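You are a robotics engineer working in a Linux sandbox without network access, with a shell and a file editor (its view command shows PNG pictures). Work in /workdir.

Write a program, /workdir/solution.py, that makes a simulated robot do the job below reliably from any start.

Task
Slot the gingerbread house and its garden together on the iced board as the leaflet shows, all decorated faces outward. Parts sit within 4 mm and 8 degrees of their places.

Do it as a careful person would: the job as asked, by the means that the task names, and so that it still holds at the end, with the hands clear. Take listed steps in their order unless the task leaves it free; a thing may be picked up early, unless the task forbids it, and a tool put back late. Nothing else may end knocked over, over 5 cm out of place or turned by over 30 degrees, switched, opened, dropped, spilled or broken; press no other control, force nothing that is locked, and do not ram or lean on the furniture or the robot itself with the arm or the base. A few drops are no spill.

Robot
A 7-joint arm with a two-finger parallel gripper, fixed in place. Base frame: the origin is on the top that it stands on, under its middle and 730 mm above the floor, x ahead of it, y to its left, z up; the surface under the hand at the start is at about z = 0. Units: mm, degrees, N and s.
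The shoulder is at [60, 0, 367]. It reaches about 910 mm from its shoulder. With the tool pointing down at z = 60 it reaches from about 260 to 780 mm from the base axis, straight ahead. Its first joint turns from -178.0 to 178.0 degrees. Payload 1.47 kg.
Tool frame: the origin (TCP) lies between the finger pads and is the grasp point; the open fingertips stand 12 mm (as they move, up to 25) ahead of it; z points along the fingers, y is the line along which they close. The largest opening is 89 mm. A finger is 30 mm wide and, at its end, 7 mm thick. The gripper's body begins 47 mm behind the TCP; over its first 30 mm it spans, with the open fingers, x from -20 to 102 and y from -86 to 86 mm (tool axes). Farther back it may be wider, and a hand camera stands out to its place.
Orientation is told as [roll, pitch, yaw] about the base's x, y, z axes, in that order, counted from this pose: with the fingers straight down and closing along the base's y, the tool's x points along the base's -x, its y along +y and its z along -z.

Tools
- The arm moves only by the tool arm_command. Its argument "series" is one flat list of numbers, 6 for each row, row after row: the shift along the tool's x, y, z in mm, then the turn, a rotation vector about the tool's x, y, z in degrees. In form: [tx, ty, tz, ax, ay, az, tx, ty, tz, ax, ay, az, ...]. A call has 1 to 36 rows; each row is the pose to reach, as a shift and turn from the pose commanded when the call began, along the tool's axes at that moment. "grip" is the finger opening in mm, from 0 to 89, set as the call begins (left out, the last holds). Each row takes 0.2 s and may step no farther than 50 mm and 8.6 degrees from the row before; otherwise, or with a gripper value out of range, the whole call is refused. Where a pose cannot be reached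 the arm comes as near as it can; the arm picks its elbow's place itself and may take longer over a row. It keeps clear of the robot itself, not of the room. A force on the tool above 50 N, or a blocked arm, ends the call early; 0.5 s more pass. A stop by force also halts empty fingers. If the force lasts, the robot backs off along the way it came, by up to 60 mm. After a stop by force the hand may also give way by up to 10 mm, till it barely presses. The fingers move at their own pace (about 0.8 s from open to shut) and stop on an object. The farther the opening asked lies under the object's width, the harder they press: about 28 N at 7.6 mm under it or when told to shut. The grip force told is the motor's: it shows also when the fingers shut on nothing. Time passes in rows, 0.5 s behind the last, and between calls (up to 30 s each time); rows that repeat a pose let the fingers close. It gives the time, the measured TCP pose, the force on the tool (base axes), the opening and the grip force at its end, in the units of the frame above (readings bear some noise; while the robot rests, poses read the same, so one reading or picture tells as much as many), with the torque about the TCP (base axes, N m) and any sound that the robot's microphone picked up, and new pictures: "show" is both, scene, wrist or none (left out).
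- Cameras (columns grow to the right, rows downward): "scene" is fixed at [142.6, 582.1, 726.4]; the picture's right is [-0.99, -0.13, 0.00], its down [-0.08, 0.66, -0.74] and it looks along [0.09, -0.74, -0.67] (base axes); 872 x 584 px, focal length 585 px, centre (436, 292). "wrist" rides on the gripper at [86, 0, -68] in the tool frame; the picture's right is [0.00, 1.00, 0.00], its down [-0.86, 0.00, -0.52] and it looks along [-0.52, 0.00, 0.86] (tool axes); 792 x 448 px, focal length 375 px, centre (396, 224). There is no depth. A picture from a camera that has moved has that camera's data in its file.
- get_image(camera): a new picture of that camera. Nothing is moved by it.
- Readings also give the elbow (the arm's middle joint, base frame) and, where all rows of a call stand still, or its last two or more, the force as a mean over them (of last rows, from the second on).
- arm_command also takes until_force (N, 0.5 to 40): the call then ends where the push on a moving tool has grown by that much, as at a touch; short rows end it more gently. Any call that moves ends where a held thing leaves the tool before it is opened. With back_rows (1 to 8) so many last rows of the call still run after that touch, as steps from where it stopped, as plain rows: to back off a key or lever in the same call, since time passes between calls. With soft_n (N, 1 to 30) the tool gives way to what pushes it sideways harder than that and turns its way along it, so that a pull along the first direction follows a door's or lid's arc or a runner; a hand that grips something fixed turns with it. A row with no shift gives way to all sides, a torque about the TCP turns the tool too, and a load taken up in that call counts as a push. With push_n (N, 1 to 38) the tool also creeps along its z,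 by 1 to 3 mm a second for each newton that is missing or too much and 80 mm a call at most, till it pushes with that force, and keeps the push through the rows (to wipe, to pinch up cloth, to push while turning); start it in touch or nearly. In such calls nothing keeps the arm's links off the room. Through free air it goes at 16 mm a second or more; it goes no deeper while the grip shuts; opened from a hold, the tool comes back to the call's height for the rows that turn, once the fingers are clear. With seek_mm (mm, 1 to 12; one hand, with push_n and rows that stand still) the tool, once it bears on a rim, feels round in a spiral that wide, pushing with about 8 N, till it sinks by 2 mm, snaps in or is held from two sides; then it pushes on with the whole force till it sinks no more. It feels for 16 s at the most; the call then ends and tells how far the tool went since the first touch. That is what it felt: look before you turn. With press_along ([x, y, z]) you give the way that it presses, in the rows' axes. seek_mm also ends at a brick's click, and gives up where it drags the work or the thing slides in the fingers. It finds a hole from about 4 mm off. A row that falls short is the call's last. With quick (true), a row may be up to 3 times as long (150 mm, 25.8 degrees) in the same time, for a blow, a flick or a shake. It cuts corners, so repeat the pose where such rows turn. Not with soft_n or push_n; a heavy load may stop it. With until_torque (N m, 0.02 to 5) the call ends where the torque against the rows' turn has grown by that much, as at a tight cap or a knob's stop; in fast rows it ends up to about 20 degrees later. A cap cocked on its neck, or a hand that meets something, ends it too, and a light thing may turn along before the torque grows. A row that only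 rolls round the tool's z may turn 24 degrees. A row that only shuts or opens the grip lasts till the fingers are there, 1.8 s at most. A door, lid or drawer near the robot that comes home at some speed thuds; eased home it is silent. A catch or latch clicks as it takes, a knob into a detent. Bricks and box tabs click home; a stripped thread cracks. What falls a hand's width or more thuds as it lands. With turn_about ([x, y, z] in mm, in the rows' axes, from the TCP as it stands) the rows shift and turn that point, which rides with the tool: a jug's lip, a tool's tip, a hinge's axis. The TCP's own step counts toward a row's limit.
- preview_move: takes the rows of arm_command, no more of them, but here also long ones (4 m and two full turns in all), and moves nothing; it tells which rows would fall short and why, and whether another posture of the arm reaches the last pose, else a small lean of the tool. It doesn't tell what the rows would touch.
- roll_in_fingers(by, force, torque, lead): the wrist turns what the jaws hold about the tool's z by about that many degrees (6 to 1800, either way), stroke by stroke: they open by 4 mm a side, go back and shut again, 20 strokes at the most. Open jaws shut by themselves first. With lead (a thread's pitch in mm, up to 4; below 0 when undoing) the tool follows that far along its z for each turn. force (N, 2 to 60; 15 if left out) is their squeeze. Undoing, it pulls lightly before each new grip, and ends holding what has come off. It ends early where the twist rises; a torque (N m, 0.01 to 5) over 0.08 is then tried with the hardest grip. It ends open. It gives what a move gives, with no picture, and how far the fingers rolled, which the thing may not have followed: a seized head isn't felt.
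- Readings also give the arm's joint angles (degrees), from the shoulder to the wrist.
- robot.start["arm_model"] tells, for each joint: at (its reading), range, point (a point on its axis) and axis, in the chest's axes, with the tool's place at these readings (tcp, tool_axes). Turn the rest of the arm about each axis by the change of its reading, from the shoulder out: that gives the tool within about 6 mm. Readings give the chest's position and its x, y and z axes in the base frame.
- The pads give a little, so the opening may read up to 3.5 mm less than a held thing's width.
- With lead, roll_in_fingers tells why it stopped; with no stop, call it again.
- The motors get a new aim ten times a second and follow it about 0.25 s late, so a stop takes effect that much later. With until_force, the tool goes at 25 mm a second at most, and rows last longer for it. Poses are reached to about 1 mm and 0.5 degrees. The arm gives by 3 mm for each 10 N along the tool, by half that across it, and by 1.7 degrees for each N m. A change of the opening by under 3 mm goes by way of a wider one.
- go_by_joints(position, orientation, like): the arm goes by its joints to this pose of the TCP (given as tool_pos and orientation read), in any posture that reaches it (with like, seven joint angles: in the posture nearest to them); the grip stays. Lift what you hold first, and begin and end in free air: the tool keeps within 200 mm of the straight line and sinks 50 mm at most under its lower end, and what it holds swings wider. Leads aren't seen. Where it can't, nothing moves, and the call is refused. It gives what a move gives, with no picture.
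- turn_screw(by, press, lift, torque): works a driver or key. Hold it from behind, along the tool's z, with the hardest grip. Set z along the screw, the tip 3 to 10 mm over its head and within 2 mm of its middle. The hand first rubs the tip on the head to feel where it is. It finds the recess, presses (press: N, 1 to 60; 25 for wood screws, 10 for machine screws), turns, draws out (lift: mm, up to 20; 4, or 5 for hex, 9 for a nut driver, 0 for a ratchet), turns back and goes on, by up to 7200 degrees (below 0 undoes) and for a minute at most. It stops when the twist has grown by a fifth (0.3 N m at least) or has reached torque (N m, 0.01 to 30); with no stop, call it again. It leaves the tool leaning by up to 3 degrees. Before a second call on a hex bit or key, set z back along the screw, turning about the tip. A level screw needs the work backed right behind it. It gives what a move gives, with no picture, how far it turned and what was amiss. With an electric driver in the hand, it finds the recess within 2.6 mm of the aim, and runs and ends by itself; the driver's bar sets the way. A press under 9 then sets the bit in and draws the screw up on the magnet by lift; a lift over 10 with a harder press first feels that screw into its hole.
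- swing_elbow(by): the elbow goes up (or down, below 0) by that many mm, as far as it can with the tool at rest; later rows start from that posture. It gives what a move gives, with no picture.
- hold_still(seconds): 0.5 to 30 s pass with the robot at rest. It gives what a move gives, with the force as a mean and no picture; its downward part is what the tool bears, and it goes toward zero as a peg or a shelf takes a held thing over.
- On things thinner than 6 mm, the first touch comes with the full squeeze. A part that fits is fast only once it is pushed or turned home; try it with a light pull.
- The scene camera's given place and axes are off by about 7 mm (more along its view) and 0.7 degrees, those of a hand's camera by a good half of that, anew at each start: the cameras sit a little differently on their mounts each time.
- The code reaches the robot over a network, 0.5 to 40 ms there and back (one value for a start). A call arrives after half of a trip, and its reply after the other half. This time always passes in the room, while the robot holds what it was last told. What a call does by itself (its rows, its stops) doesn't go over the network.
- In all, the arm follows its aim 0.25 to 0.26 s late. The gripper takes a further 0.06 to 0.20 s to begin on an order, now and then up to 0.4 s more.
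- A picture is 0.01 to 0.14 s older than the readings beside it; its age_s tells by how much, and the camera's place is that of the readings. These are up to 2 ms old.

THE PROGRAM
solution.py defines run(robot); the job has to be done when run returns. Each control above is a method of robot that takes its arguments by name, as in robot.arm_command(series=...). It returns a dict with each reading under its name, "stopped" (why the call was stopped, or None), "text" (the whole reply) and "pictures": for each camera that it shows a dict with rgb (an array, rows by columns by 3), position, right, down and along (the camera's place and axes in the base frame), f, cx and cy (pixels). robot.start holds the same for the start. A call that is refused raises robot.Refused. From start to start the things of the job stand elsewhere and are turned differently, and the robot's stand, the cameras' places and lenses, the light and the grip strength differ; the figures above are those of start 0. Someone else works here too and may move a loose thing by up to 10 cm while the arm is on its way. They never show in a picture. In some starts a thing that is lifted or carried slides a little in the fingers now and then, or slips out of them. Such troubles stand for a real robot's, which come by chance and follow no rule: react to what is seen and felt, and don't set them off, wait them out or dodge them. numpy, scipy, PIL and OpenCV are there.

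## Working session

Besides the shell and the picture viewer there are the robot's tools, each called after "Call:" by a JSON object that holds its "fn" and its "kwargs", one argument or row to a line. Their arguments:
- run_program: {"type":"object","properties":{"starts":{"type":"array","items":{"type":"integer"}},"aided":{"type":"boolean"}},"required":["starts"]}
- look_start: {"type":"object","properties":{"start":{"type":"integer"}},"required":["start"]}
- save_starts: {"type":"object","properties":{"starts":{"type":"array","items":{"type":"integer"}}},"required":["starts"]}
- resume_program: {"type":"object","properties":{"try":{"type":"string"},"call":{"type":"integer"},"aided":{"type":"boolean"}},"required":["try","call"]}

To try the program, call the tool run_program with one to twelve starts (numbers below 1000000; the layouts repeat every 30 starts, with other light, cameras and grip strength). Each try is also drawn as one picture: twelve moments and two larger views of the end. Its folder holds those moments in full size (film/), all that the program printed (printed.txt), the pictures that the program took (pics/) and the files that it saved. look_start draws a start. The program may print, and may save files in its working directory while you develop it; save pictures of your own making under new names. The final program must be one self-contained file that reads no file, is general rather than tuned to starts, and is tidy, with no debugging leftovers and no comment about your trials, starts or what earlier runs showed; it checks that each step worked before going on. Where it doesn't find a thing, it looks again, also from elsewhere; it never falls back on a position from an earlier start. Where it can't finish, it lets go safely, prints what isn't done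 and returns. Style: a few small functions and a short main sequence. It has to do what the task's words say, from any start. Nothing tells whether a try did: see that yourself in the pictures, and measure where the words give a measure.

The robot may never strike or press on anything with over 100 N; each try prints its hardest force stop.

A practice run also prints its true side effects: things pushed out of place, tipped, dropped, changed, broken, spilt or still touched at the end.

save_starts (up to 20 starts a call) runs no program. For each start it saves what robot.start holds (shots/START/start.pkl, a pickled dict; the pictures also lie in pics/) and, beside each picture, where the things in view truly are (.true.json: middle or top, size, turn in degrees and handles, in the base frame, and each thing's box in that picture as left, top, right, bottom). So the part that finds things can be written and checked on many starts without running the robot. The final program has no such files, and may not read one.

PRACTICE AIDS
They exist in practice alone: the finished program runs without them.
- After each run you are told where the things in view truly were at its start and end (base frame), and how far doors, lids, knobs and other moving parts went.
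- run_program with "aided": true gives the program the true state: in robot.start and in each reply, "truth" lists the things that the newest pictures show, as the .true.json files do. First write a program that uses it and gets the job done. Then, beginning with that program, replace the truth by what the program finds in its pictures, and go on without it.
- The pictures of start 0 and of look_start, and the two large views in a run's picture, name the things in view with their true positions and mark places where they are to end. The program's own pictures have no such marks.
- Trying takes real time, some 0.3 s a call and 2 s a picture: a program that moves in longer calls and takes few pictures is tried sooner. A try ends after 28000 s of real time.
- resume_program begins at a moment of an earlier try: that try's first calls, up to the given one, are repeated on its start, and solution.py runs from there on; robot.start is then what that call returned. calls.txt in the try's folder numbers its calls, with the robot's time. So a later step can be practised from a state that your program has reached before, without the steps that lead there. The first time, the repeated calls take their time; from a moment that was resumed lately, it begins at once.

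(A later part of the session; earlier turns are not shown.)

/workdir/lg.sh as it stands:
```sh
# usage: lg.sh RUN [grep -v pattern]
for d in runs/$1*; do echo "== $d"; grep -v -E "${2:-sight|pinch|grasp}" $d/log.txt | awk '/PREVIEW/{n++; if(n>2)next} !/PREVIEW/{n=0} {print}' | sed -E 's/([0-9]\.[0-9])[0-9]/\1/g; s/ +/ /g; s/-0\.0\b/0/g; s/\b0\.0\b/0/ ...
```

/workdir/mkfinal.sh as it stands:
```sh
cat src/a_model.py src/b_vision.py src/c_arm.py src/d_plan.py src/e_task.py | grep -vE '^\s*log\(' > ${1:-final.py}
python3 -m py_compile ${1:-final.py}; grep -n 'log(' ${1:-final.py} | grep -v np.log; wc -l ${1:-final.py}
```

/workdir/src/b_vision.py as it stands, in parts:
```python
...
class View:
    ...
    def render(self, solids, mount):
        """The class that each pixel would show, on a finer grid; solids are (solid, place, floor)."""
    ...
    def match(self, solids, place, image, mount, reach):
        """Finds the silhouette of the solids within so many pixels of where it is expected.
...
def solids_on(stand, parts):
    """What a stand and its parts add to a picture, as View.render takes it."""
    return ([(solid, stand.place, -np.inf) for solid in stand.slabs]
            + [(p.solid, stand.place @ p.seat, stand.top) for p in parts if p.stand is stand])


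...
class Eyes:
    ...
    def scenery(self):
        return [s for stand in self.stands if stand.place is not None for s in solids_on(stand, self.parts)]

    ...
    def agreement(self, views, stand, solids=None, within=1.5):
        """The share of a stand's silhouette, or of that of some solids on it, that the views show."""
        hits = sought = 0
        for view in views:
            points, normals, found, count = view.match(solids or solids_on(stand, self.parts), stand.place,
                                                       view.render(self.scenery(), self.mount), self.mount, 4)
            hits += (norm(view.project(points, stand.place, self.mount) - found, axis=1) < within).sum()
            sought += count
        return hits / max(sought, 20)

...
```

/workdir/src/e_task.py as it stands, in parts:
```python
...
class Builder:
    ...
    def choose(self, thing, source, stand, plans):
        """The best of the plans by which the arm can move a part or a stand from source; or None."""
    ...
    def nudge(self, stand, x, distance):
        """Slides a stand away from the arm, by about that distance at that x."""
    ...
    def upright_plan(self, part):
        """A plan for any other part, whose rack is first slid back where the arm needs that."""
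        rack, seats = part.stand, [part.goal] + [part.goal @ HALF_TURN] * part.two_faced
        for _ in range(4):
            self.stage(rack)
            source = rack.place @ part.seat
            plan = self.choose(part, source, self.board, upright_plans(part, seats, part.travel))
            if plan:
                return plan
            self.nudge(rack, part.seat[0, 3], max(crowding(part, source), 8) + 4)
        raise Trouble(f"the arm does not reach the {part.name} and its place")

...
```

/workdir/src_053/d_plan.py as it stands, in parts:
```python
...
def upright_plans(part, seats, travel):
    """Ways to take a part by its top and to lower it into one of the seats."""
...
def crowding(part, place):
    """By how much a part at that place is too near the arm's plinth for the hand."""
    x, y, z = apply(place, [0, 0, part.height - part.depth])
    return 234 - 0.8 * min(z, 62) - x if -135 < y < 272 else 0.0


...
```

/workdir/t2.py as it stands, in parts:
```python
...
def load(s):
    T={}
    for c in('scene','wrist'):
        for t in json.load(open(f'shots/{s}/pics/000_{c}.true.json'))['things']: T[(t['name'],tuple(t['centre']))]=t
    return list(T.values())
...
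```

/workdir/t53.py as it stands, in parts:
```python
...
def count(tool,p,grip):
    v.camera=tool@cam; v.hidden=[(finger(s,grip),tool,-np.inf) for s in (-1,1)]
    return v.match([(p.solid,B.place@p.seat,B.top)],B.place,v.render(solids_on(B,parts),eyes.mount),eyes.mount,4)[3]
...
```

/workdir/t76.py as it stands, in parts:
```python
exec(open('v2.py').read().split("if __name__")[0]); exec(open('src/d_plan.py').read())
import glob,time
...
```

Call:
{"fn": "run_program", "kwargs": {
  "starts": [28,220,261,1,213,78,89],
  "aided": true
}}

```text
start 28: the program ran to its end; ended at 383 s after 318 calls; force stops 0; side effects: none; picture: runs/056_start28/film.png
truly, at the start (base frame, mm): iced board middle [309.0, -15.0, 10.0], turned -89.0 degrees; ridge biscuit middle [372.0, -336.0, 36.0], turned -59.0 degrees; door gable middle [246.0, 284.0, 63.0], turned -98.0 degrees; window gable middle [285.0, 279.0, 63.0], turned -98.0 degrees; chimney biscuit middle [294.0, -483.0, 36.0], turned -59.0 degrees; gingerbread man middle [246.0, -313.0, 44.0], turned -59.0 degrees; snowman biscuit middle [290.0, -386.0, 45.0], turned -59.0 degrees; wall biscuit middle [92.0, 306.0, 43.0], turned -98.0 degrees; roof biscuit middle [169.0, 295.0, 56.0], turned -98.0 degrees; forked tree biscuit middle [335.0, -458.0, 47.0], turned -59.0 degrees; pointed tree biscuit middle [287.0, -288.0, 51.0], turned -59.0 degrees; fence biscuit middle [205.0, -338.0, 30.0], turned -59.0 degrees; wall biscuit middle [131.0, 300.0, 43.0], turned -98.0 degrees; roof biscuit middle [208.0, 290.0, 56.0], turned -98.0 degrees; forked tree biscuit middle [376.0, -433.0, 47.0], turned -59.0 degrees; pointed tree biscuit middle [331.0, -361.0, 51.0], turned -59.0 degrees
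truly, at the end (base frame, mm): iced board middle [309.0, -15.0, 10.0], turned -89.0 degrees; ridge biscuit middle [372.0, -336.0, 36.0], turned -59.0 degrees; door gable middle [246.0, 284.0, 63.0], turned -98.0 degrees; window gable middle [285.0, 279.0, 63.0], turned -98.0 degrees; wall biscuit middle [338.0, 31.0, 44.0], turned -179.0 degrees; roof biscuit middle [169.0, 295.0, 56.0], turned -98.0 degrees; pointed tree biscuit middle [287.0, -288.0, 51.0], turned -59.0 degrees; fence biscuit middle [205.0, -338.0, 30.0], turned -59.0 degrees; wall biscuit middle [131.0, 300.0, 43.0], turned -98.0 degrees; roof biscuit middle [208.0, 290.0, 56.0], turned -98.0 degrees; forked tree biscuit middle [376.0, -433.0, 47.0], turned -59.0 degrees; fence biscuit middle [230.0, -132.0, 31.0], turned 91.0 degrees; small biscuit holder middle [311.0, -373.0, 9.0], turned -59.0 degrees; gingerbread house leaflet middle [603.0, -77.0, 133.0], turned -95.0 degrees
cpu 12 clock 383.2 last:  383.2 c317 #23   placed - True

start 220: the program ran to its end; ended at 366 s after 276 calls; force stops 0; side effects: none; picture: runs/056_start220/film.png
truly, at the start (base frame, mm): iced board middle [260.0, -67.0, 10.0], turned -87.0 degrees; ridge biscuit middle [290.0, -390.0, 36.0], turned -63.0 degrees; door gable middle [313.0, 245.0, 63.0], turned -89.0 degrees; window gable middle [352.0, 246.0, 63.0], turned -89.0 degrees; chimney biscuit middle [202.0, -531.0, 36.0], turned -63.0 degrees; gingerbread man middle [166.0, -358.0, 44.0], turned -63.0 degrees; snowman biscuit middle [205.0, -434.0, 45.0], turned -63.0 degrees; wall biscuit middle [157.0, 242.0, 43.0], turned -89.0 degrees; roof biscuit middle [235.0, 243.0, 56.0], turned -89.0 degrees; forked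 tree biscuit middle [244.0, -509.0, 47.0], turned -63.0 degrees; pointed tree biscuit middle [209.0, -336.0, 51.0], turned -63.0 degrees; fence biscuit middle [123.0, -380.0, 30.0], turned -63.0 degrees; wall biscuit middle [196.0, 242.0, 43.0], turned -89.0 degrees; roof biscuit middle [274.0, 244.0, 56.0], turned -89.0 degrees; forked tree biscuit middle [287.0, -487.0, 47.0], turned -63.0 degrees; pointed tree biscuit middle [248.0, -412.0, 51.0], turned -63.0 degrees
truly, at the end (base frame, mm): iced board middle [282.0, -67.0, 10.0], turned -94.0 degrees; ridge biscuit middle [291.0, -389.0, 36.0], turned -63.0 degrees; door gable middle [313.0, 245.0, 63.0], turned -89.0 degrees; window gable middle [352.0, 246.0, 63.0], turned -89.0 degrees; chimney biscuit middle [202.0, -531.0, 36.0], turned -63.0 degrees; gingerbread man middle [166.0, -358.0, 44.0], turned -63.0 degrees; snowman biscuit middle [205.0, -434.0, 45.0], turned -63.0 degrees; wall biscuit middle [157.0, 242.0, 43.0], turned -89.0 degrees; roof biscuit middle [235.0, 243.0, 56.0], turned -89.0 degrees; forked tree biscuit middle [245.0, -509.0, 47.0], turned -63.0 degrees; pointed tree biscuit middle [209.0, -336.0, 51.0], turned -63.0 degrees; fence biscuit middle [124.0, -380.0, 30.0], turned -63.0 degrees; wall biscuit middle [309.0, -114.0, 44.0], turned -4.0 degrees; roof biscuit middle [274.0, 244.0, 56.0], turned -89.0 degrees; forked tree biscuit middle [321.0, 52.0, 48.0], turned -94.0 degrees; pointed tree biscuit middle [248.0, -412.0, 51.0], turned -63.0 degrees
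cpu 11 clock 365.6 last:  365.6 c275 #24   placed true[1.4 -0.2 0.5] yaw -0 tilt 0 True

start 261: the program ran to its end; ended at 264 s after 305 calls; force stops 0; side effects: none; picture: runs/056_start261/film.png
truly, at the start (base frame, mm): iced board middle [263.0, -123.0, 10.0], turned -86.0 degrees; ridge biscuit middle [380.0, -481.0, 36.0], turned -92.0 degrees; door gable middle [398.0, 158.0, 63.0], turned -94.0 degrees; window gable middle [437.0, 155.0, 63.0], turned -94.0 degrees; chimney biscuit middle [232.0, -560.0, 36.0], turned -92.0 degrees; gingerbread man middle [287.0, -392.0, 44.0], turned -92.0 degrees; snowman biscuit middle [284.0, -477.0, 45.0], turned -92.0 degrees; wall biscuit middle [243.0, 170.0, 43.0], turned -94.0 degrees; roof biscuit middle [321.0, 164.0, 56.0], turned -94.0 degrees; forked tree biscuit middle [280.0, -562.0, 47.0], turned -92.0 degrees; pointed tree biscuit middle [335.0, -394.0, 51.0], turned -92.0 degrees; fence biscuit middle [239.0, -390.0, 30.0], turned -92.0 degrees; wall biscuit middle [282.0, 167.0, 43.0], turned -94.0 degrees; roof biscuit middle [359.0, 161.0, 56.0], turned -94.0 degrees; forked tree biscuit middle [328.0, -564.0, 47.0], turned -92.0 degrees; pointed tree biscuit middle [332.0, -479.0, 51.0], turned -92.0 degrees
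truly, at the end (base frame, mm): iced board middle [284.0, -123.0, 10.0], turned -92.0 degrees; ridge biscuit middle [380.0, -481.0, 36.0], turned -92.0 degrees; door gable middle [398.0, 158.0, 63.0], turned -94.0 degrees; window gable middle [437.0, 155.0, 63.0], turned -94.0 degrees; chimney biscuit middle [232.0, -560.0, 36.0], turned -92.0 degrees; gingerbread man middle [287.0, -392.0, 44.0], turned -92.0 degrees; snowman biscuit middle [284.0, -477.0, 45.0], turned -92.0 degrees; wall biscuit middle [243.0, 170.0, 43.0], turned -94.0 degrees; roof biscuit middle [321.0, 164.0, 56.0], turned -94.0 degrees; forked tree biscuit middle [280.0, -562.0, 47.0], turned -92.0 degrees; pointed tree biscuit middle [335.0, -394.0, 51.0], turned -92.0 degrees; fence biscuit middle [239.0, -390.0, 30.0], turned -92.0 degrees; wall biscuit middle [312.0, -169.0, 44.0], turned -2.0 degrees; roof biscuit middle [359.0, 161.0, 56.0], turned -94.0 degrees; forked tree biscuit middle [328.0, -564.0, 47.0], turned -92.0 degrees; pointed tree biscuit middle [332.0, -479.0, 51.0], turned -92.0 degrees
Trying again: the small rack is too near the arm, and cannot be slid back
Trying again: the small rack is too near the arm, and cannot be slid back
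Not finished: the small rack is too near the arm, and cannot be slid back.
Not done: the left wall
Not done: the window gable
Not done: the door gable
Not done: the ridge
Not done: the right roof
Not done: the left roof
Not done: the chimney
Not done: the left forked tree
Not done: the right forked tree
Not done: the left pointed tree
Not done: the right pointed tree
Not done: the left fence
Not done: the right fence
Not done: the gingerbread man
Not done: the snowman
cpu 14 clock 263.9 last:  258.0 c301 #18   PREVIEW 16 (row 14: joint 2, 4 at its end (1 is at the shoulder); short by 48.0 mm and

start 1: the program ran to its end; ended at 410 s after 319 calls; force stops 0; side effects: none; picture: runs/056_start1/film.png
truly, at the start (base frame, mm): iced board middle [278.0, 28.0, 10.0], turned -88.0 degrees; ridge biscuit middle [276.0, -286.0, 36.0], turned -87.0 degrees; door gable middle [291.0, 312.0, 63.0], turned -92.0 degrees; chimney biscuit middle [137.0, -380.0, 36.0], turned -87.0 degrees; gingerbread man middle [175.0, -207.0, 44.0], turned -87.0 degrees; snowman biscuit middle [180.0, -292.0, 45.0], turned -87.0 degrees; wall biscuit middle [135.0, 317.0, 43.0], turned -92.0 degrees; roof biscuit middle [213.0, 314.0, 56.0], turned -92.0 degrees; forked tree biscuit middle [185.0, -377.0, 47.0], turned -87.0 degrees; pointed tree biscuit middle [223.0, -204.0, 51.0], turned -87.0 degrees; fence biscuit middle [127.0, -210.0, 30.0], turned -87.0 degrees; wall biscuit middle [174.0, 316.0, 43.0], turned -92.0 degrees; roof biscuit middle [252.0, 313.0, 56.0], turned -92.0 degrees; forked tree biscuit middle [233.0, -374.0, 47.0], turned -87.0 degrees; pointed tree biscuit middle [228.0, -289.0, 51.0], turned -87.0 degrees; fence biscuit middle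 [132.0, -295.0, 30.0], turned -87.0 degrees
truly, at the end (base frame, mm): iced board middle [289.0, 28.0, 10.0], turned -91.0 degrees; ridge biscuit middle [276.0, -286.0, 36.0], turned -87.0 degrees; window gable middle [330.0, 310.0, 63.0], turned -92.0 degrees; chimney biscuit middle [137.0, -380.0, 36.0], turned -87.0 degrees; gingerbread man middle [175.0, -207.0, 44.0], turned -87.0 degrees; snowman biscuit middle [180.0, -292.0, 45.0], turned -87.0 degrees; forked tree biscuit middle [185.0, -377.0, 47.0], turned -87.0 degrees; pointed tree biscuit middle [223.0, -204.0, 51.0], turned -87.0 degrees; fence biscuit middle [127.0, -210.0, 30.0], turned -87.0 degrees; wall biscuit middle [318.0, -17.0, 44.0], turned -1.0 degrees; forked tree biscuit middle [233.0, -374.0, 47.0], turned -87.0 degrees; pointed tree biscuit middle [228.0, -289.0, 51.0], turned -87.0 degrees; fence biscuit middle [205.0, -86.0, 31.0], turned 89.0 degrees; small biscuit holder middle [204.0, -290.0, 9.0], turned -87.0 degrees; gingerbread house leaflet middle [571.0, 12.0, 133.0], turned -104.0 degrees
cpu 14 clock 410.1 last:  410.1 c317 #24   placed true[0.2 -0.3 0.0] yaw -0 tilt 0 True

start 213: the program ran to its end; ended at 318 s after 254 calls; force stops 0; side effects: none; picture: runs/056_start213/film.png
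truly, at the start (base frame, mm): iced board middle [279.0, 40.0, 10.0], turned -98.0 degrees; ridge biscuit middle [298.0, -321.0, 36.0], turned -82.0 degrees; door gable middle [286.0, 350.0, 63.0], turned -89.0 degrees; window gable middle [325.0, 351.0, 63.0], turned -89.0 degrees; chimney biscuit middle [168.0, -426.0, 36.0], turned -82.0 degrees; gingerbread man middle [191.0, -251.0, 44.0], turned -82.0 degrees; snowman biscuit middle [203.0, -335.0, 45.0], turned -82.0 degrees; roof biscuit middle [208.0, 349.0, 56.0], turned -89.0 degrees; forked tree biscuit middle [216.0, -419.0, 47.0], turned -82.0 degrees; pointed tree biscuit middle [239.0, -244.0, 51.0], turned -82.0 degrees; fence biscuit middle [144.0, -257.0, 30.0], turned -82.0 degrees; wall biscuit middle [169.0, 348.0, 43.0], turned -89.0 degrees; roof biscuit middle [247.0, 349.0, 56.0], turned -89.0 degrees; forked tree biscuit middle [263.0, -412.0, 47.0], turned -82.0 degrees; pointed tree biscuit middle [251.0, -328.0, 51.0], turned -82.0 degrees; fence biscuit middle [156.0, -342.0, 30.0], turned -82.0 degrees
truly, at the end (base frame, mm): iced board middle [295.0, 39.0, 10.0], turned -93.0 degrees; ridge biscuit middle [298.0, -321.0, 36.0], turned -82.0 degrees; chimney biscuit middle [168.0, -426.0, 36.0], turned -82.0 degrees; gingerbread man middle [191.0, -251.0, 44.0], turned -82.0 degrees; snowman biscuit middle [203.0, -335.0, 45.0], turned -82.0 degrees; wall biscuit middle [327.0, 82.0, 44.0], turned 176.0 degrees; forked tree biscuit middle [216.0, -419.0, 47.0], turned -82.0 degrees; pointed tree biscuit middle [239.0, -244.0, 51.0], turned -82.0 degrees; fence biscuit middle [144.0, -257.0, 30.0], turned -82.0 degrees; forked tree biscuit middle [263.0, -412.0, 47.0], turned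 -82.0 degrees; pointed tree biscuit middle [251.0, -328.0, 51.0], turned -82.0 degrees; fence biscuit middle [205.0, -71.0, 31.0], turned -93.0 degrees; small biscuit holder middle [227.0, -331.0, 9.0], turned -82.0 degrees; gingerbread house leaflet middle [577.0, -99.0, 133.0], turned -88.0 degrees
cpu 13 clock 317.8 last:  317.8 c253 #23   placed true[0.0 -0.5 0.0] yaw 0 tilt 0 True

start 78: the program ran to its end; ended at 644 s after 502 calls; force stops 0; side effects: ginger fence2 is still touched; picture: runs/056_start78/film.png
truly, at the start (base frame, mm): iced board middle [260.0, -50.0, 10.0], turned -94.0 degrees; ridge biscuit middle [355.0, -387.0, 36.0], turned -69.0 degrees; door gable middle [376.0, 246.0, 63.0], turned -85.0 degrees; window gable middle [415.0, 250.0, 63.0], turned -85.0 degrees; chimney biscuit middle [251.0, -518.0, 36.0], turned -69.0 degrees; gingerbread man middle [236.0, -342.0, 44.0], turned -69.0 degrees; snowman biscuit middle [266.0, -421.0, 45.0], turned -69.0 degrees; wall biscuit middle [220.0, 233.0, 43.0], turned -85.0 degrees; roof biscuit middle [298.0, 239.0, 56.0], turned -85.0 degrees; forked tree biscuit middle [296.0, -500.0, 47.0], turned -69.0 degrees; pointed tree biscuit middle [280.0, -325.0, 51.0], turned -69.0 degrees; fence biscuit middle [191.0, -359.0, 30.0], turned -69.0 degrees; wall biscuit middle [259.0, 236.0, 43.0], turned -85.0 degrees; roof biscuit middle [337.0, 243.0, 56.0], turned -85.0 degrees; forked tree biscuit middle [341.0, -483.0, 47.0], turned -69.0 degrees; pointed tree biscuit middle [311.0, -404.0, 51.0], turned -69.0 degrees
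truly, at the end (base frame, mm): iced board middle [273.0, -52.0, 10.0], turned -98.0 degrees; ridge biscuit middle [355.0, -387.0, 36.0], turned -69.0 degrees; door gable middle [376.0, 246.0, 63.0], turned -85.0 degrees; window gable middle [415.0, 250.0, 63.0], turned -85.0 degrees; chimney biscuit middle [251.0, -518.0, 36.0], turned -69.0 degrees; gingerbread man middle [236.0, -342.0, 44.0], turned -69.0 degrees; snowman biscuit middle [266.0, -421.0, 45.0], turned -69.0 degrees; wall biscuit middle [308.0, -11.0, 44.0], turned 172.0 degrees; roof biscuit middle [298.0, 239.0, 56.0], turned -85.0 degrees; forked tree biscuit middle [296.0, -500.0, 47.0], turned -69.0 degrees; pointed tree biscuit middle [280.0, -325.0, 51.0], turned -69.0 degrees; fence biscuit middle [191.0, -359.0, 30.0], turned -69.0 degrees; roof biscuit middle [337.0, 243.0, 56.0], turned -85.0 degrees; forked tree biscuit middle [341.0, -483.0, 47.0], turned -69.0 degrees; pointed tree biscuit middle [311.0, -404.0, 51.0], turned -69.0 degrees; fence biscuit middle [176.0, -150.0, 94.0], turned 82.0 degrees
cpu 15 clock 644.1 last:  644.1 c501 #26 GIVE UP

start 89: the program ran to its end; ended at 365 s after 287 calls; force stops 0; side effects: none; picture: runs/056_start89/film.png
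truly, at the start (base frame, mm): iced board middle [311.0, 239.0, 10.0], turned -87.0 degrees; ridge biscuit middle [348.0, -108.0, 36.0], turned -65.0 degrees; door gable middle [262.0, 544.0, 63.0], turned -82.0 degrees; window gable middle [301.0, 549.0, 63.0], turned -82.0 degrees; chimney biscuit middle [252.0, -245.0, 36.0], turned -65.0 degrees; gingerbread man middle [225.0, -71.0, 44.0], turned -65.0 degrees; snowman biscuit middle [261.0, -148.0, 45.0], turned -65.0 degrees; wall biscuit middle [108.0, 522.0, 43.0], turned -82.0 degrees; roof biscuit middle [185.0, 533.0, 56.0], turned -82.0 degrees; forked tree biscuit middle [296.0, -225.0, 47.0], turned -65.0 degrees; pointed tree biscuit middle [269.0, -50.0, 51.0], turned -65.0 degrees; fence biscuit middle [181.0, -91.0, 30.0], turned -65.0 degrees; wall biscuit middle [146.0, 527.0, 43.0], turned -82.0 degrees; roof biscuit middle [224.0, 538.0, 56.0], turned -82.0 degrees; forked tree biscuit middle [340.0, -205.0, 47.0], turned -65.0 degrees; pointed tree biscuit middle [304.0, -128.0, 51.0], turned -65.0 degrees
truly, at the end (base frame, mm): iced board middle [311.0, 239.0, 10.0], turned -87.0 degrees; ridge biscuit middle [348.0, -108.0, 36.0], turned -65.0 degrees; door gable middle [262.0, 544.0, 63.0], turned -82.0 degrees; window gable middle [301.0, 549.0, 63.0], turned -82.0 degrees; chimney biscuit middle [252.0, -245.0, 36.0], turned -65.0 degrees; gingerbread man middle [225.0, -71.0, 44.0], turned -65.0 degrees; snowman biscuit middle [261.0, -148.0, 45.0], turned -65.0 degrees; wall biscuit middle [108.0, 522.0, 43.0], turned -82.0 degrees; roof biscuit middle [185.0, 533.0, 56.0], turned -82.0 degrees; pointed tree biscuit middle [269.0, -50.0, 51.0], turned -65.0 degrees; fence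 biscuit middle [181.0, -91.0, 30.0], turned -65.0 degrees; wall biscuit middle [344.0, 195.0, 44.0], turned 3.0 degrees; roof biscuit middle [224.0, 538.0, 56.0], turned -82.0 degrees; fence biscuit middle [235.0, 120.0, 31.0], turned 93.0 degrees; small biscuit holder middle [282.0, -138.0, 9.0], turned -65.0 degrees; gingerbread house leaflet middle [616.0, 176.0, 133.0], turned -87.0 degrees
cpu 11 clock 365.3 last:  365.3 c286 #21   placed - True
```

```bash
cd /workdir; for s in 28 220 261 1 213 78 89; do echo "== $s"; grep -v REFUSED runs/056_start$s/log.txt | awk '/feel/{printf "%s ", $(NF-1); last=$(NF-3) $(NF-2); next} /plan 0/{sub(/.*#[0-9]+ /,""); printf "\n%s: ",$0; next} /moved/{sub(/.*moved /,""); printf "\n   %s : ",$0; next} /placed/{sub(/.*placed /,""); printf " %s P %s",last,$0}' | sed -E 's/([0-9]\.[0-9])[0-9]/\1/g' | cut -c1-190 | grep -v '^$'; echo; done; grep -vE 'feel|pinch' runs/056_start261/log.txt | awk '/PREVIEW/{n++; if(n>14) next} {print}' | cut -c1-130 | tail -32; grep -E 'plan 0' runs/048_start261/log.txt runs/055_start261/log.txt | grep -E 'fence|man' | cut -c1-100
```

```text
== 28
left wall plan 0 lean [-0.0 0.0]: 6 7 5 7 9 7 8 7 7 10 7 10 21  [1.9-0.4] P true[-0.1 0.1 0.5] yaw -0 tilt 0 True
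right fence plan 0 lean [20.0 0.0]: 5 4 5 5 5 6 6 6 6 6 6 7 7 7 7 9 7 7 8 8 
   - [0.8 -0.2 1.0 -0.3 -1.7 0.0] : 8 5 9 7 7 9 8 8 11 7 21  [-1.2-1.1] P - True

== 220
right wall plan 0 lean [-0.0 0.0]: 5 6 6 6 6 6 7 7 7 8 5 9 8 7 8 8 
   true[-0.1 -0.0 0.2] yaw -0 tilt 2 [0.1 0.3 2.5 -0.0 -0.9 0.0] : 10 9 21  [-0.30.8] P true[-1.4 -0.1 0.5] yaw -0 tilt 0 True
board plan 0 lean [25.0 -10.0]: 18 
left forked tree plan 0 lean [-0.0 0.0]: 4 7 6 5 8 6 6 6 7 8 5 6 8 7 10 7 
   true[0.2 0.3 -1.1] yaw 0 tilt 1 [0.5 -0.0 2.4 0.1 -0.6 -0.0] : 7 6 19  [0.70.5] P true[1.4 -0.2 0.5] yaw -0 tilt 0 True

== 261
right wall plan 0 lean [-0.0 0.0]: 5 4 6 5 6 6 6 6 7 7 7 7 7 7 7 8 6 
   true[0.0 0.4 -0.6] yaw -0 tilt 2 [-2.1 0.3 0.6 0.6 2.2 -0.0] : 9 8 9 20  [-1.7-0.2] P true[-1.5 0.2 0.5] yaw 0 tilt 0 True
board plan 0 lean [25.0 10.0]: 19 

== 1
right wall plan 0 lean [-0.0 0.0]: 5 5 6 6 6 6 7 7 7 7 7 8 7 8 8 8 9 
   true[0.9 0.3 0.2] yaw -0 tilt 3 [-2.3 0.2 2.2 0.3 2.3 -0.0] : 21  [0.10.2] P true[1.0 -0.1 0.5] yaw -0 tilt 0 True
board plan 0 lean [25.0 10.0]: 18 
right fence plan 0 lean [10.0 0.0]: 5 7 6 8 8 6 6 7 6 6 11 11 7 7 8 9 
   true[1.2 -0.3 -0.0] yaw -1 tilt 2 [-1.8 -0.3 1.5 -0.6 1.5 0.0] : 9 6 7 8 7 20  [-0.6-0.2] P true[0.2 -0.3 0.0] yaw -0 tilt 0 True

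== 213
left wall plan 0 lean [-0.0 0.0]: 6 6 5 5 21  [1.90.1] P true[-1.3 0.1 0.5] yaw 0 tilt 0 True
board plan 0 lean [-25.0 10.0]: 19 
right fence plan 0 lean [10.0 0.0]: 5 5 5 5 5 7 6 7 7 9 6 6 9 9 8 8 7 7 7 8 
   true[-0.2 0.3 -0.9] yaw 0 tilt 1 [0.4 -0.0 3.6 -0.0 -0.0 0.0] : 20  [-0.1-0.1] P true[0.0 -0.5 0.0] yaw 0 tilt 0 True

== 78
left wall plan 0 lean [-0.0 0.0]: 6 6 5 5 6 5 5 6 7 7 5 7 9 10 8 
   true[0.6 -0.5 -0.9] yaw -0 tilt 1 [1.1 0.7 1.3 0.6 -1.3 0.0] : 6 7 6 20  [0.50.6] P true[-0.2 -0.2 0.5] yaw -0 tilt 0 True
board plan 0 lean [25.0 10.0]: 8 16 
right fence plan 0 lean [20.0 0.0]: 5 6 6 6 6 6 7 8 7 7 7 8 8 8 7 8 
   - [-0.0 0.6 1.2 0.6 -0.5 0.0] : 7 6 8 6 8 6 7 10 8 9 8 10 6 11 7 
   - [-0.0 0.6 2.9 0.6 -0.6 0.0] : 7 6 6 6 8 7 7 5 8 7 8 10 7 9 10 
   - [-0.6 0.6 4.7 0.6 0.2 0.0] : 6 6 7 10 7 8 6 11 5 8 7 6 8 6 9 
   - [-0.8 0.2 5.8 0.5 0.8 0.0] : 5 7 6 6 6 7 7 7 7 8 8 8 8 6 8 11 

== 89
right wall plan 0 lean [-0.0 0.0]: 6 6 7 7 7 7 7 7 8 8 8 9 9 4 10 
   true[0.2 -0.3 0.3] yaw -0 tilt 4 [-4.2 0.6 0.7 0.5 4.2 -0.0] : 21  [0.3-0.5] P true[0.4 -1.1 0.5] yaw -0 tilt 0 True
right fence plan 0 lean [-5.0 0.0]: 5 5 5 6 6 6 6 6 7 7 7 7 7 9 8 8 9 9 
   - [-1.2 0.5 1.1 0.5 2.7 0.0] : 9 8 10 8 9 10 10 10 17 13 10 10 22  [0.20.4] P - True

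  70.8 c55 #11   sight large rack 0.87 [1.06 -0.39 0.16]
  70.8 c55 #11   there true[-0.3 0.4 0.5] yaw 0 tilt 0
  90.6 c73 #11   grasp [0.04 0.32 -0.50 -0.10 -0.10 -0.27] 3.80
  92.6 c75 #11 SPOIL -4.00
 102.0 c80 #12   high board True 0.93
 104.1 c82 #13   sight board 1.00 [1.05 0.16 -0.10]
 104.1 c82 #13   held true[0.1 -0.2 0.1] yaw 0 tilt 0 3.50
 174.6 c138 #14   sight board 0.99 [0.06 0.36 0.01]
 174.6 c138 #14   held true[-0.7 0.4 0.6] yaw -0 tilt 2 2.70
 174.6 c139 #14   moved true[0.0 0.4 -0.6] yaw -0 tilt 2 [-2.18 0.37 0.69 0.60 2.25 -0.06]
 198.2 c154 #15   placed true[-1.5 0.2 0.5] yaw 0 tilt 0 True
 198.2 c154 #15 room 30.07 -115.00
 204.6 c160 #15 board plan 0 lean [25.00 10.00]
 211.8 c165 #16   high board True 0.97
 213.9 c167 #17   sight board 0.99 [-0.10 -0.77 0.08]
 229.2 c170 #17   pushed 37.07 [-4.90 0.40 2.20] 50.60 3.20
 242.4 c178 #18   find again board 0.99 [-0.10 4.16 1.30]
 242.4 c178 #18 room 0.00 115.00
 244.0 c180 #18   PREVIEW 29 (row 28: joint 7 at its end (1 is at the shoulder); short by 11.0 mm and 0.
 244.0 c181 #18   PREVIEW 29 (row 28: joint 7 at its end (1 is at the shoulder); short by 20.0 mm and 0.
 244.0 c182 #18   PREVIEW 30 (row 29: the arm would meet the robot's body; short by 13.0 mm and 0.0 degr
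 244.0 c183 #18   PREVIEW 24 (row 24: the arm would meet the robot's body; short by 16.0 mm and 0.0 degr
 244.0 c184 #18   PREVIEW 24 (row 23: the arm would meet the robot's body; short by 25.0 mm and 0.0 degr
 244.0 c185 #18   PREVIEW 24 (row 23: the arm would meet the robot's body; short by 25.0 mm and 0.0 degr
 244.0 c186 #18   PREVIEW 29 (row 28: joint 7 at its end (1 is at the shoulder); short by 11.0 mm and 0.
 244.0 c187 #18   PREVIEW 24 (row 24: the arm would meet the robot's body; short by 16.0 mm and 0.0 degr
 244.0 c188 #18   PREVIEW 29 (row 28: the arm would meet the robot's body; short by 36.0 mm and 0.0 degr
 244.0 c189 #18   PREVIEW 29 (row 28: the arm would meet the robot's body; short by 36.0 mm and 0.0 degr
 244.0 c190 #18   PREVIEW 25 (row 24: the arm would meet the robot's body; short by 4.0 mm and 0.0 degre
 244.0 c191 #18   PREVIEW 22 (row 21: the arm would meet the robot's body; short by 32.0 mm and 0.0 degr
 244.0 c192 #18   PREVIEW 22 (row 21: the arm would meet the robot's body; short by 32.0 mm and 0.0 degr
 244.0 c193 #18   PREVIEW 25 (row 24: the arm would meet the robot's body; short by 10.0 mm and 0.0 degr
runs/048_start261/log.txt:1105.6 c806 #90 left fence plan 0 lean [40.00 -0.00]
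runs/048_start261/log.txt:1256.0 c927 #96 right fence plan 0 lean [-0.00 0.00]
runs/048_start261/log.txt:1301.9 c962 #101 gingerbread man plan 0 lean [45.00 0.00]
runs/048_start261/log.txt:1430.2 c1068 #106 snowman plan 0 lean [-10.00 0.00]
runs/055_start261/log.txt: 494.7 c381 #29 left fence plan 0 lean [40.00 -0.00]
runs/055_start261/log.txt: 625.5 c484 #35 right fence plan 0 lean [-0.00 0.00]
runs/055_start261/log.txt:1219.3 c955 #47 gingerbread man plan 0 lean [25.00 0.00]
runs/055_start261/log.txt:1346.6 c1053 #53 snowman plan 0 lean [5.00 0.00]
```

```bash
cd /workdir && grep PREVIEW runs/056_start261/log.txt | sed -n 15,44p | sed -E 's/.*PREVIEW //; s/the arm would meet the robot.s//; s/at its end .1 is at the shoulder.//; s/ mm and.*//' | paste -sd'|' | cut -c1-1500; cat res.py src/x_resume.py; python3 - <<'E'
def sub(f,a,b):
    s=open(f).read(); assert s.count(a)==1,(f,a,s.count(a)); open(f,'w').write(s.replace(a,b))
t='src/e_task.py'
sub('src/d_plan.py',"if -135 < y < 272 else 0.0","if -135 < y < 272 else -np.inf")
sub(t,'''"""A plan for any other part, whose rack is first slid back where the arm needs that."""''','''"""A plan for any other part; its rack or the board is first slid back where the arm needs that."""''')
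sub(t,'''            source = rack.place @ part.seat
            plan = self.choose(part, source, self.board, upright_plans(part, seats, part.travel))
            if plan:
                return plan
            self.nudge(rack, part.seat[0, 3], max(crowding(part, source), 8) + 4)
''','''            plan = self.choose(part, rack.place @ part.seat, self.board, upright_plans(part, seats, part.travel))
            if plan:
                return plan
            stand, seat = max((rack, part.seat), (self.board, part.goal),
                              key=lambda end: crowding(part, end[0].place @ end[1]))
            self.nudge(stand, seat[0, 3], max(crowding(part, stand.place @ seat), 8) + 4)
''')
E
grep -l 'rack plan' runs/04*/log.txt runs/03[6-9]*/log.txt; python3 - <<'E'
import pickle
print([(s['next'],s['calls']) for s in pickle.load(open('/workdir/runs/056_start261/states.pkl','rb'))])
E
```

```text
28 (row 27:  body; short by 44.0|28 (row 27:  body; short by 44.0|18 (row 17:  body; short by 39.0|29 (row 28: joint 7 ; short by 20.0|25 (row 24:  body; short by 4.0|22 (row 21:  body; short by 44.0|22 (row 21:  body; short by 44.0|17 (row 16:  body; short by 40.0|18 (row 17:  body; short by 4.0|28 (row 27:  body; short by 46.0|28 (row 27:  body; short by 46.0|21 (row 19:  body; short by 27.0|21 (row 19:  body; short by 27.0|17 (row 16:  body; short by 43.0|28 (row 26:  body; short by 54.0|28 (row 26:  body; short by 54.0|17 (row 15:  body; short by 32.0|19 (row 17: joint 2, 4 ; short by 31.0|19 (row 17: joint 2, 4 ; short by 31.0|27 (row 25: joint 2, 4 ; short by 49.0|27 (row 25: joint 2, 4 ; short by 49.0|27 (row 25: joint 2, 4 ; short by 32.0|27 (row 25: joint 2, 4 ; short by 32.0|16 (row 14: joint 2, 4 ; short by 48.0|29 (row 28: joint 7 ; short by 15.0|29 (row 28: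  body; short by 9.0|30 (row 29:  body; short by 13.0|24 (row 24:  body; short by 16.0|24 (row 23:  body; short by 24.0|24 (row 23:  body; short by 24.0
import sys,pickle,numpy as np
S=[s for s in pickle.load(open(f'runs/{sys.argv[1]}/states.pkl','rb')) if s['next']==int(sys.argv[2])][0]
def lit(x):
    if isinstance(x,np.ndarray): return x.tolist()
    if isinstance(x,np.floating): return float(x)
    if isinstance(x,(list,tuple)): return [lit(y) for y in x]
    if isinstance(x,dict): return {k:lit(v) for k,v in x.items()}
    return x
open('src/x_resume.py','w').write('RESUME=%r\n'%lit(S)+('STOP_AT=%s\n'%sys.argv[3] if len(sys.argv)>3 else '')); print('call',S['calls'])
RESUME={'places': [[[-0.06601902658499632, 0.9978183642972139, 0.0, 291.58202828954074], [-0.9978183642972136, -0.06601902658499638, 0.0, -118.07060402952108], [0.0, 0.0, 0.9999999999999987, 0.0], [0.0, 0.0, 0.0, 1.0]], [[0.07007941868015619, 0.997541415219163, 0.0, 268.36221891020404], [-0.9975414152191625, 0.07007941868015614, 0.0, 206.56320158760127], [0.0, 0.0, 0.9999999999999987, 0.0], [0.0, 0.0, 0.0, 1.0]], [[-0.34172679502752307, 0.9397993389869016, 0.0, 288.84642591622344], [-0.9397993389869017, -0.3417267950275232, 0.0, -458.8571136975087], [0.0, 0.0, 1.0000000000000002, 0.0], [0.0, 0.0, 0.0, 1.0]]], 'parts': [[0, [[2.220446049250313e-16, 1.0, 0.0, -45.0], [-1.0, 2.220446049250313e-16, -0.0, 30.0], [-0.0, 0.0, 1.0, 8.0], [0.0, 0.0, 0.0, 1.0]]], [0, [[2.220446049250313e-16, -1.0, 0.0, 45.0], [1.0, 2.220446049250313e-16, 0.0, 30.0], [0.0, 0.0, 1.0, 8.0], [0.0, 0.0, 0.0, 1.0]]], [0, [[-1.0, -1.2246467991473532e-16, 0.0, 0.0], [1.2246467991473532e-16, -1.0, 0.0, 75.0], [0.0, 0.0, 1.0, 19.0], [0.0, 0.0, 0.0, 1.0]]], [0, [[1.0, 0.0, 0.0, 0.0], [0.0, 1.0, 0.0, -15.0], [0.0, 0.0, 1.0, 19.0], [0.0, 0.0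, 0.0, 1.0]]], [0, [[-3.4450928483976665e-16, 1.0, 0.0, 0.0], [-1.0, -3.4450928483976665e-16, 0.0, 30.0], [0.0, 0.0, 1.0, 107.0], [0.0, 0.0, 0.0, 1.0]]], [1, [[1.0, 0.0, 0.0, 0.0], [0.0, 1.0, 0.0, 19.5], [0.0, 0.0, 1.0, 6.0], [0.0, 0.0, 0.0, 1.0]]], [1, [[1.0, 0.0, 0.0, 0.0], [0.0, 1.0, 0.0, -19.5], [0.0, 0.0, 1.0, 6.0], [0.0, 0.0, 0.0, 1.0]]], [2, [[1.0, 0.0, 0.0, 85.0], [0.0, 1.0, 0.0, -72.0], [0.0, 0.0, 1.0, 6.0], [0.0, 0.0, 0.0, 1.0]]], [2, [[1.0, 0.0, 0.0, 85.0], [0.0, 1.0, 0.0, 24.0], [0.0, 0.0, 1.0, 7.0], [0.0, 0.0, 0.0, 1.0]]], [2, [[1.0, 0.0, 0.0, 85.0], [0.0, 1.0, 0.0, -24.0], [0.0, 0.0, 1.0, 7.0], [0.0, 0.0, 0.0, 1.0]]], [2, [[1.0, 0.0, 0.0, -85.0], [0.0, 1.0, 0.0, 24.0], [0.0, 0.0, 1.0, 6.0], [0.0, 0.0, 0.0, 1.0]]], [2, [[1.0, 0.0, 0.0, 0.0], [0.0, 1.0, 0.0, 24.0], [0.0, 0.0, 1.0, 6.0], [0.0, 0.0, 0.0, 1.0]]], [2, [[1.0, 0.0, 0.0, -85.0], [0.0, 1.0, 0.0, -72.0], [0.0, 0.0, 1.0, 7.0], [0.0, 0.0, 0.0, 1.0]]], [2, [[1.0, 0.0, 0.0, 0.0], [0.0, 1.0, 0.0, -72.0], [0.0, 0.0, 1.0, 7.0], [0.0, 0.0, 0.0, 1.0]]], [2, [[1.0, 0.0, 0.0, -85.0], [0.0, 1.0, 0.0, -24.0], [0.0, 0.0, 1.0, 6.0], [0.0, 0.0, 0.0, 1.0]]], [2, [[1.0, 0.0, 0.0, 0.0], [0.0, 1.0, 0.0, -24.0], [0.0, 0.0, 1.0, 6.0], [0.0, 0.0, 0.0, 1.0]]]], 'load': None, 'mount': [[0.9999568403835645, 0.00266636268838894, -0.008899880905514437, 0.5037838136703718], [-0.0027148112303143367, 0.99998153916706, -0.00543609465157809, -0.084950228909322], [0.008885222006350337, 0.0054600215284487715, 0.9999456190187577, 4.369887068332813], [0.0, 0.0, 0.0, 1.0]], 'wood': 0.5755589604377747, 'calls': 275, 'next': 5}
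runs/042_start0/log.txt
runs/042_start1/log.txt
runs/042_start2/log.txt
runs/044_start0/log.txt
runs/045_start223/log.txt
runs/045_start232/log.txt
runs/045_start235/log.txt
runs/049_start277/log.txt
runs/036_start67/log.txt
runs/036_start73/log.txt
runs/036_start75/log.txt
runs/036_start82/log.txt
runs/037_start0/log.txt
runs/037_start1/log.txt
runs/037_start2/log.txt
runs/038_start115/log.txt
runs/038_start89/log.txt
runs/039_start0/log.txt
runs/039_start1/log.txt
runs/039_start2/log.txt
[(1, 42), (12, 178), (12, 220), (12, 262)]
```

```bash
cd /workdir && python3 - <<'E'
def sub(f,a,b):
    s=open(f).read(); assert s.count(a)==1,(f,a,s.count(a)); open(f,'w').write(s.replace(a,b))
t='src/e_task.py'
sub(t,'''            plan = self.choose(part, rack.place @ part.seat, self.board, upright_plans(part, seats, part.travel))
            if plan:
                return plan
            stand, seat = max((rack, part.seat), (self.board, part.goal),
                              key=lambda end: crowding(part, end[0].place @ end[1]))
            self.nudge(stand, seat[0, 3], max(crowding(part, stand.place @ seat), 8) + 4)
''','''            source = rack.place @ part.seat
            plan = self.choose(part, source, self.board, upright_plans(part, seats, part.travel))
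            if plan:
                return plan
            if crowding(part, self.board.place @ part.goal) > max(crowding(part, source), -8):
                self.nudge(self.board, part.goal[0, 3], 12)
            else:
                self.nudge(rack, part.seat[0, 3], max(crowding(part, source), 8) + 4)
''')
E
python3 res.py 056_start261 12 13; sh mk.sh src/x_resume.py
```

```text
call 178
```

Call:
{"fn": "resume_program", "kwargs": {
  "try": "056_start261",
  "call": 178
}}

```text
start 261: the program ran to its end; ended at 338 s after 108 calls; force stops 0; side effects: none; picture: runs/057_start261/film.png
truly, at the start (base frame, mm): iced board middle [263.0, -123.0, 10.0], turned -86.0 degrees; ridge biscuit middle [380.0, -481.0, 36.0], turned -92.0 degrees; door gable middle [398.0, 158.0, 63.0], turned -94.0 degrees; window gable middle [437.0, 155.0, 63.0], turned -94.0 degrees; chimney biscuit middle [232.0, -560.0, 36.0], turned -92.0 degrees; gingerbread man middle [287.0, -392.0, 44.0], turned -92.0 degrees; snowman biscuit middle [284.0, -477.0, 45.0], turned -92.0 degrees; wall biscuit middle [243.0, 170.0, 43.0], turned -94.0 degrees; roof biscuit middle [321.0, 164.0, 56.0], turned -94.0 degrees; forked tree biscuit middle [280.0, -562.0, 47.0], turned -92.0 degrees; pointed tree biscuit middle [335.0, -394.0, 51.0], turned -92.0 degrees; fence biscuit middle [239.0, -390.0, 30.0], turned -92.0 degrees; wall biscuit middle [282.0, 167.0, 43.0], turned -94.0 degrees; roof biscuit middle [359.0, 161.0, 56.0], turned -94.0 degrees; forked tree biscuit middle [328.0, -564.0, 47.0], turned -92.0 degrees; pointed tree biscuit middle [332.0, -479.0, 51.0], turned -92.0 degrees
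truly, at the end (base frame, mm): iced board middle [290.0, -123.0, 10.0], turned -94.0 degrees; ridge biscuit middle [380.0, -481.0, 36.0], turned -92.0 degrees; door gable middle [398.0, 158.0, 63.0], turned -94.0 degrees; window gable middle [437.0, 155.0, 63.0], turned -94.0 degrees; chimney biscuit middle [232.0, -560.0, 36.0], turned -92.0 degrees; gingerbread man middle [287.0, -392.0, 44.0], turned -92.0 degrees; snowman biscuit middle [284.0, -477.0, 45.0], turned -92.0 degrees; wall biscuit middle [243.0, 170.0, 43.0], turned -94.0 degrees; roof biscuit middle [321.0, 164.0, 56.0], turned -94.0 degrees; forked tree biscuit middle [280.0, -562.0, 47.0], turned -92.0 degrees; pointed tree biscuit middle [335.0, -394.0, 51.0], turned -92.0 degrees; fence biscuit middle [216.0, -2.0, 31.0], turned -94.0 degrees; wall biscuit middle [316.0, -169.0, 44.0], turned -4.0 degrees; roof biscuit middle [359.0, 161.0, 56.0], turned -94.0 degrees; forked tree biscuit middle [328.0, -564.0, 47.0], turned -92.0 degrees; pointed tree biscuit middle [332.0, -479.0, 51.0], turned -92.0 degrees
cpu 2 clock 338.3 last:  338.3 c286 #8   placed - True
```

```bash
cd /workdir && cp -r src src_058 && sh mkfinal.sh solution.py && (python3 -m pyflakes solution.py 2>&1 | head); python3 - <<'E'
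import ast,re,builtins
src=open('/workdir/solution.py').read(); tree=ast.parse(src)
for f in ast.walk(tree):
    if isinstance(f,ast.FunctionDef):
        st={n.id for n in ast.walk(f) if isinstance(n,ast.Name) and isinstance(n.ctx,ast.Store)}|{a.arg for a in f.args.args}
        ld={n.id for n in ast.walk(f) if isinstance(n,ast.Name) and isinstance(n.ctx,ast.Load)}
        if st-ld-{'_','self'}: print('unused in',f.name,st-ld-{'_','self'})
        if len(re.findall(r'\b'+f.name+r'\b',src))<2 and not f.name.startswith('__'): print('never called',f.name)
for n in tree.body:
    if isinstance(n,ast.Assign):
        for x in ast.walk(n.targets[0]):
            if isinstance(x,ast.Name) and len(re.findall(r'\b'+x.id+r'\b',src))<2: print('unused const',x.id)
print(max(map(len,src.splitlines())))
E
grep -nE 'open\(|pickle|truth|print\(|hidden|start [0-9]|trial' solution.py; python3 -c "import solution"
```

```text
1186 solution.py
python3.13: No module named pyflakes
unused in agreement {'normals'}
117
1164:                print(f"Trying again: {trouble}")
1181:        print(f"Not finished: {failure}.")
1186:            print(f"Not done: the {part.name}")
```

```bash
cd /workdir && python3 - <<'E'
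f='src/b_vision.py'; s=open(f).read()
a='''            points, normals, found, count = view.match(solids or solids_on(stand, self.parts), stand.place,
                                                       view.render(self.scenery(), self.mount), self.mount, 4)
'''
b='''            points, _, found, count = view.match(solids or solids_on(stand, self.parts), stand.place,
                                                 view.render(self.scenery(), self.mount), self.mount, 4)
'''
print(s.count(a)); open(f,'w').write(s.replace(a,b))
E
sh mkfinal.sh solution.py && python3 -c "import solution" && cp solution.py solution_058.py; tail -5 solution.py
```

```text
1
1186 solution.py
        with suppress(Failure):
            builder.let_go()
    for part in builder.parts:
        if part.stand is not builder.board:
            print(f"Not done: the {part.name}")
```

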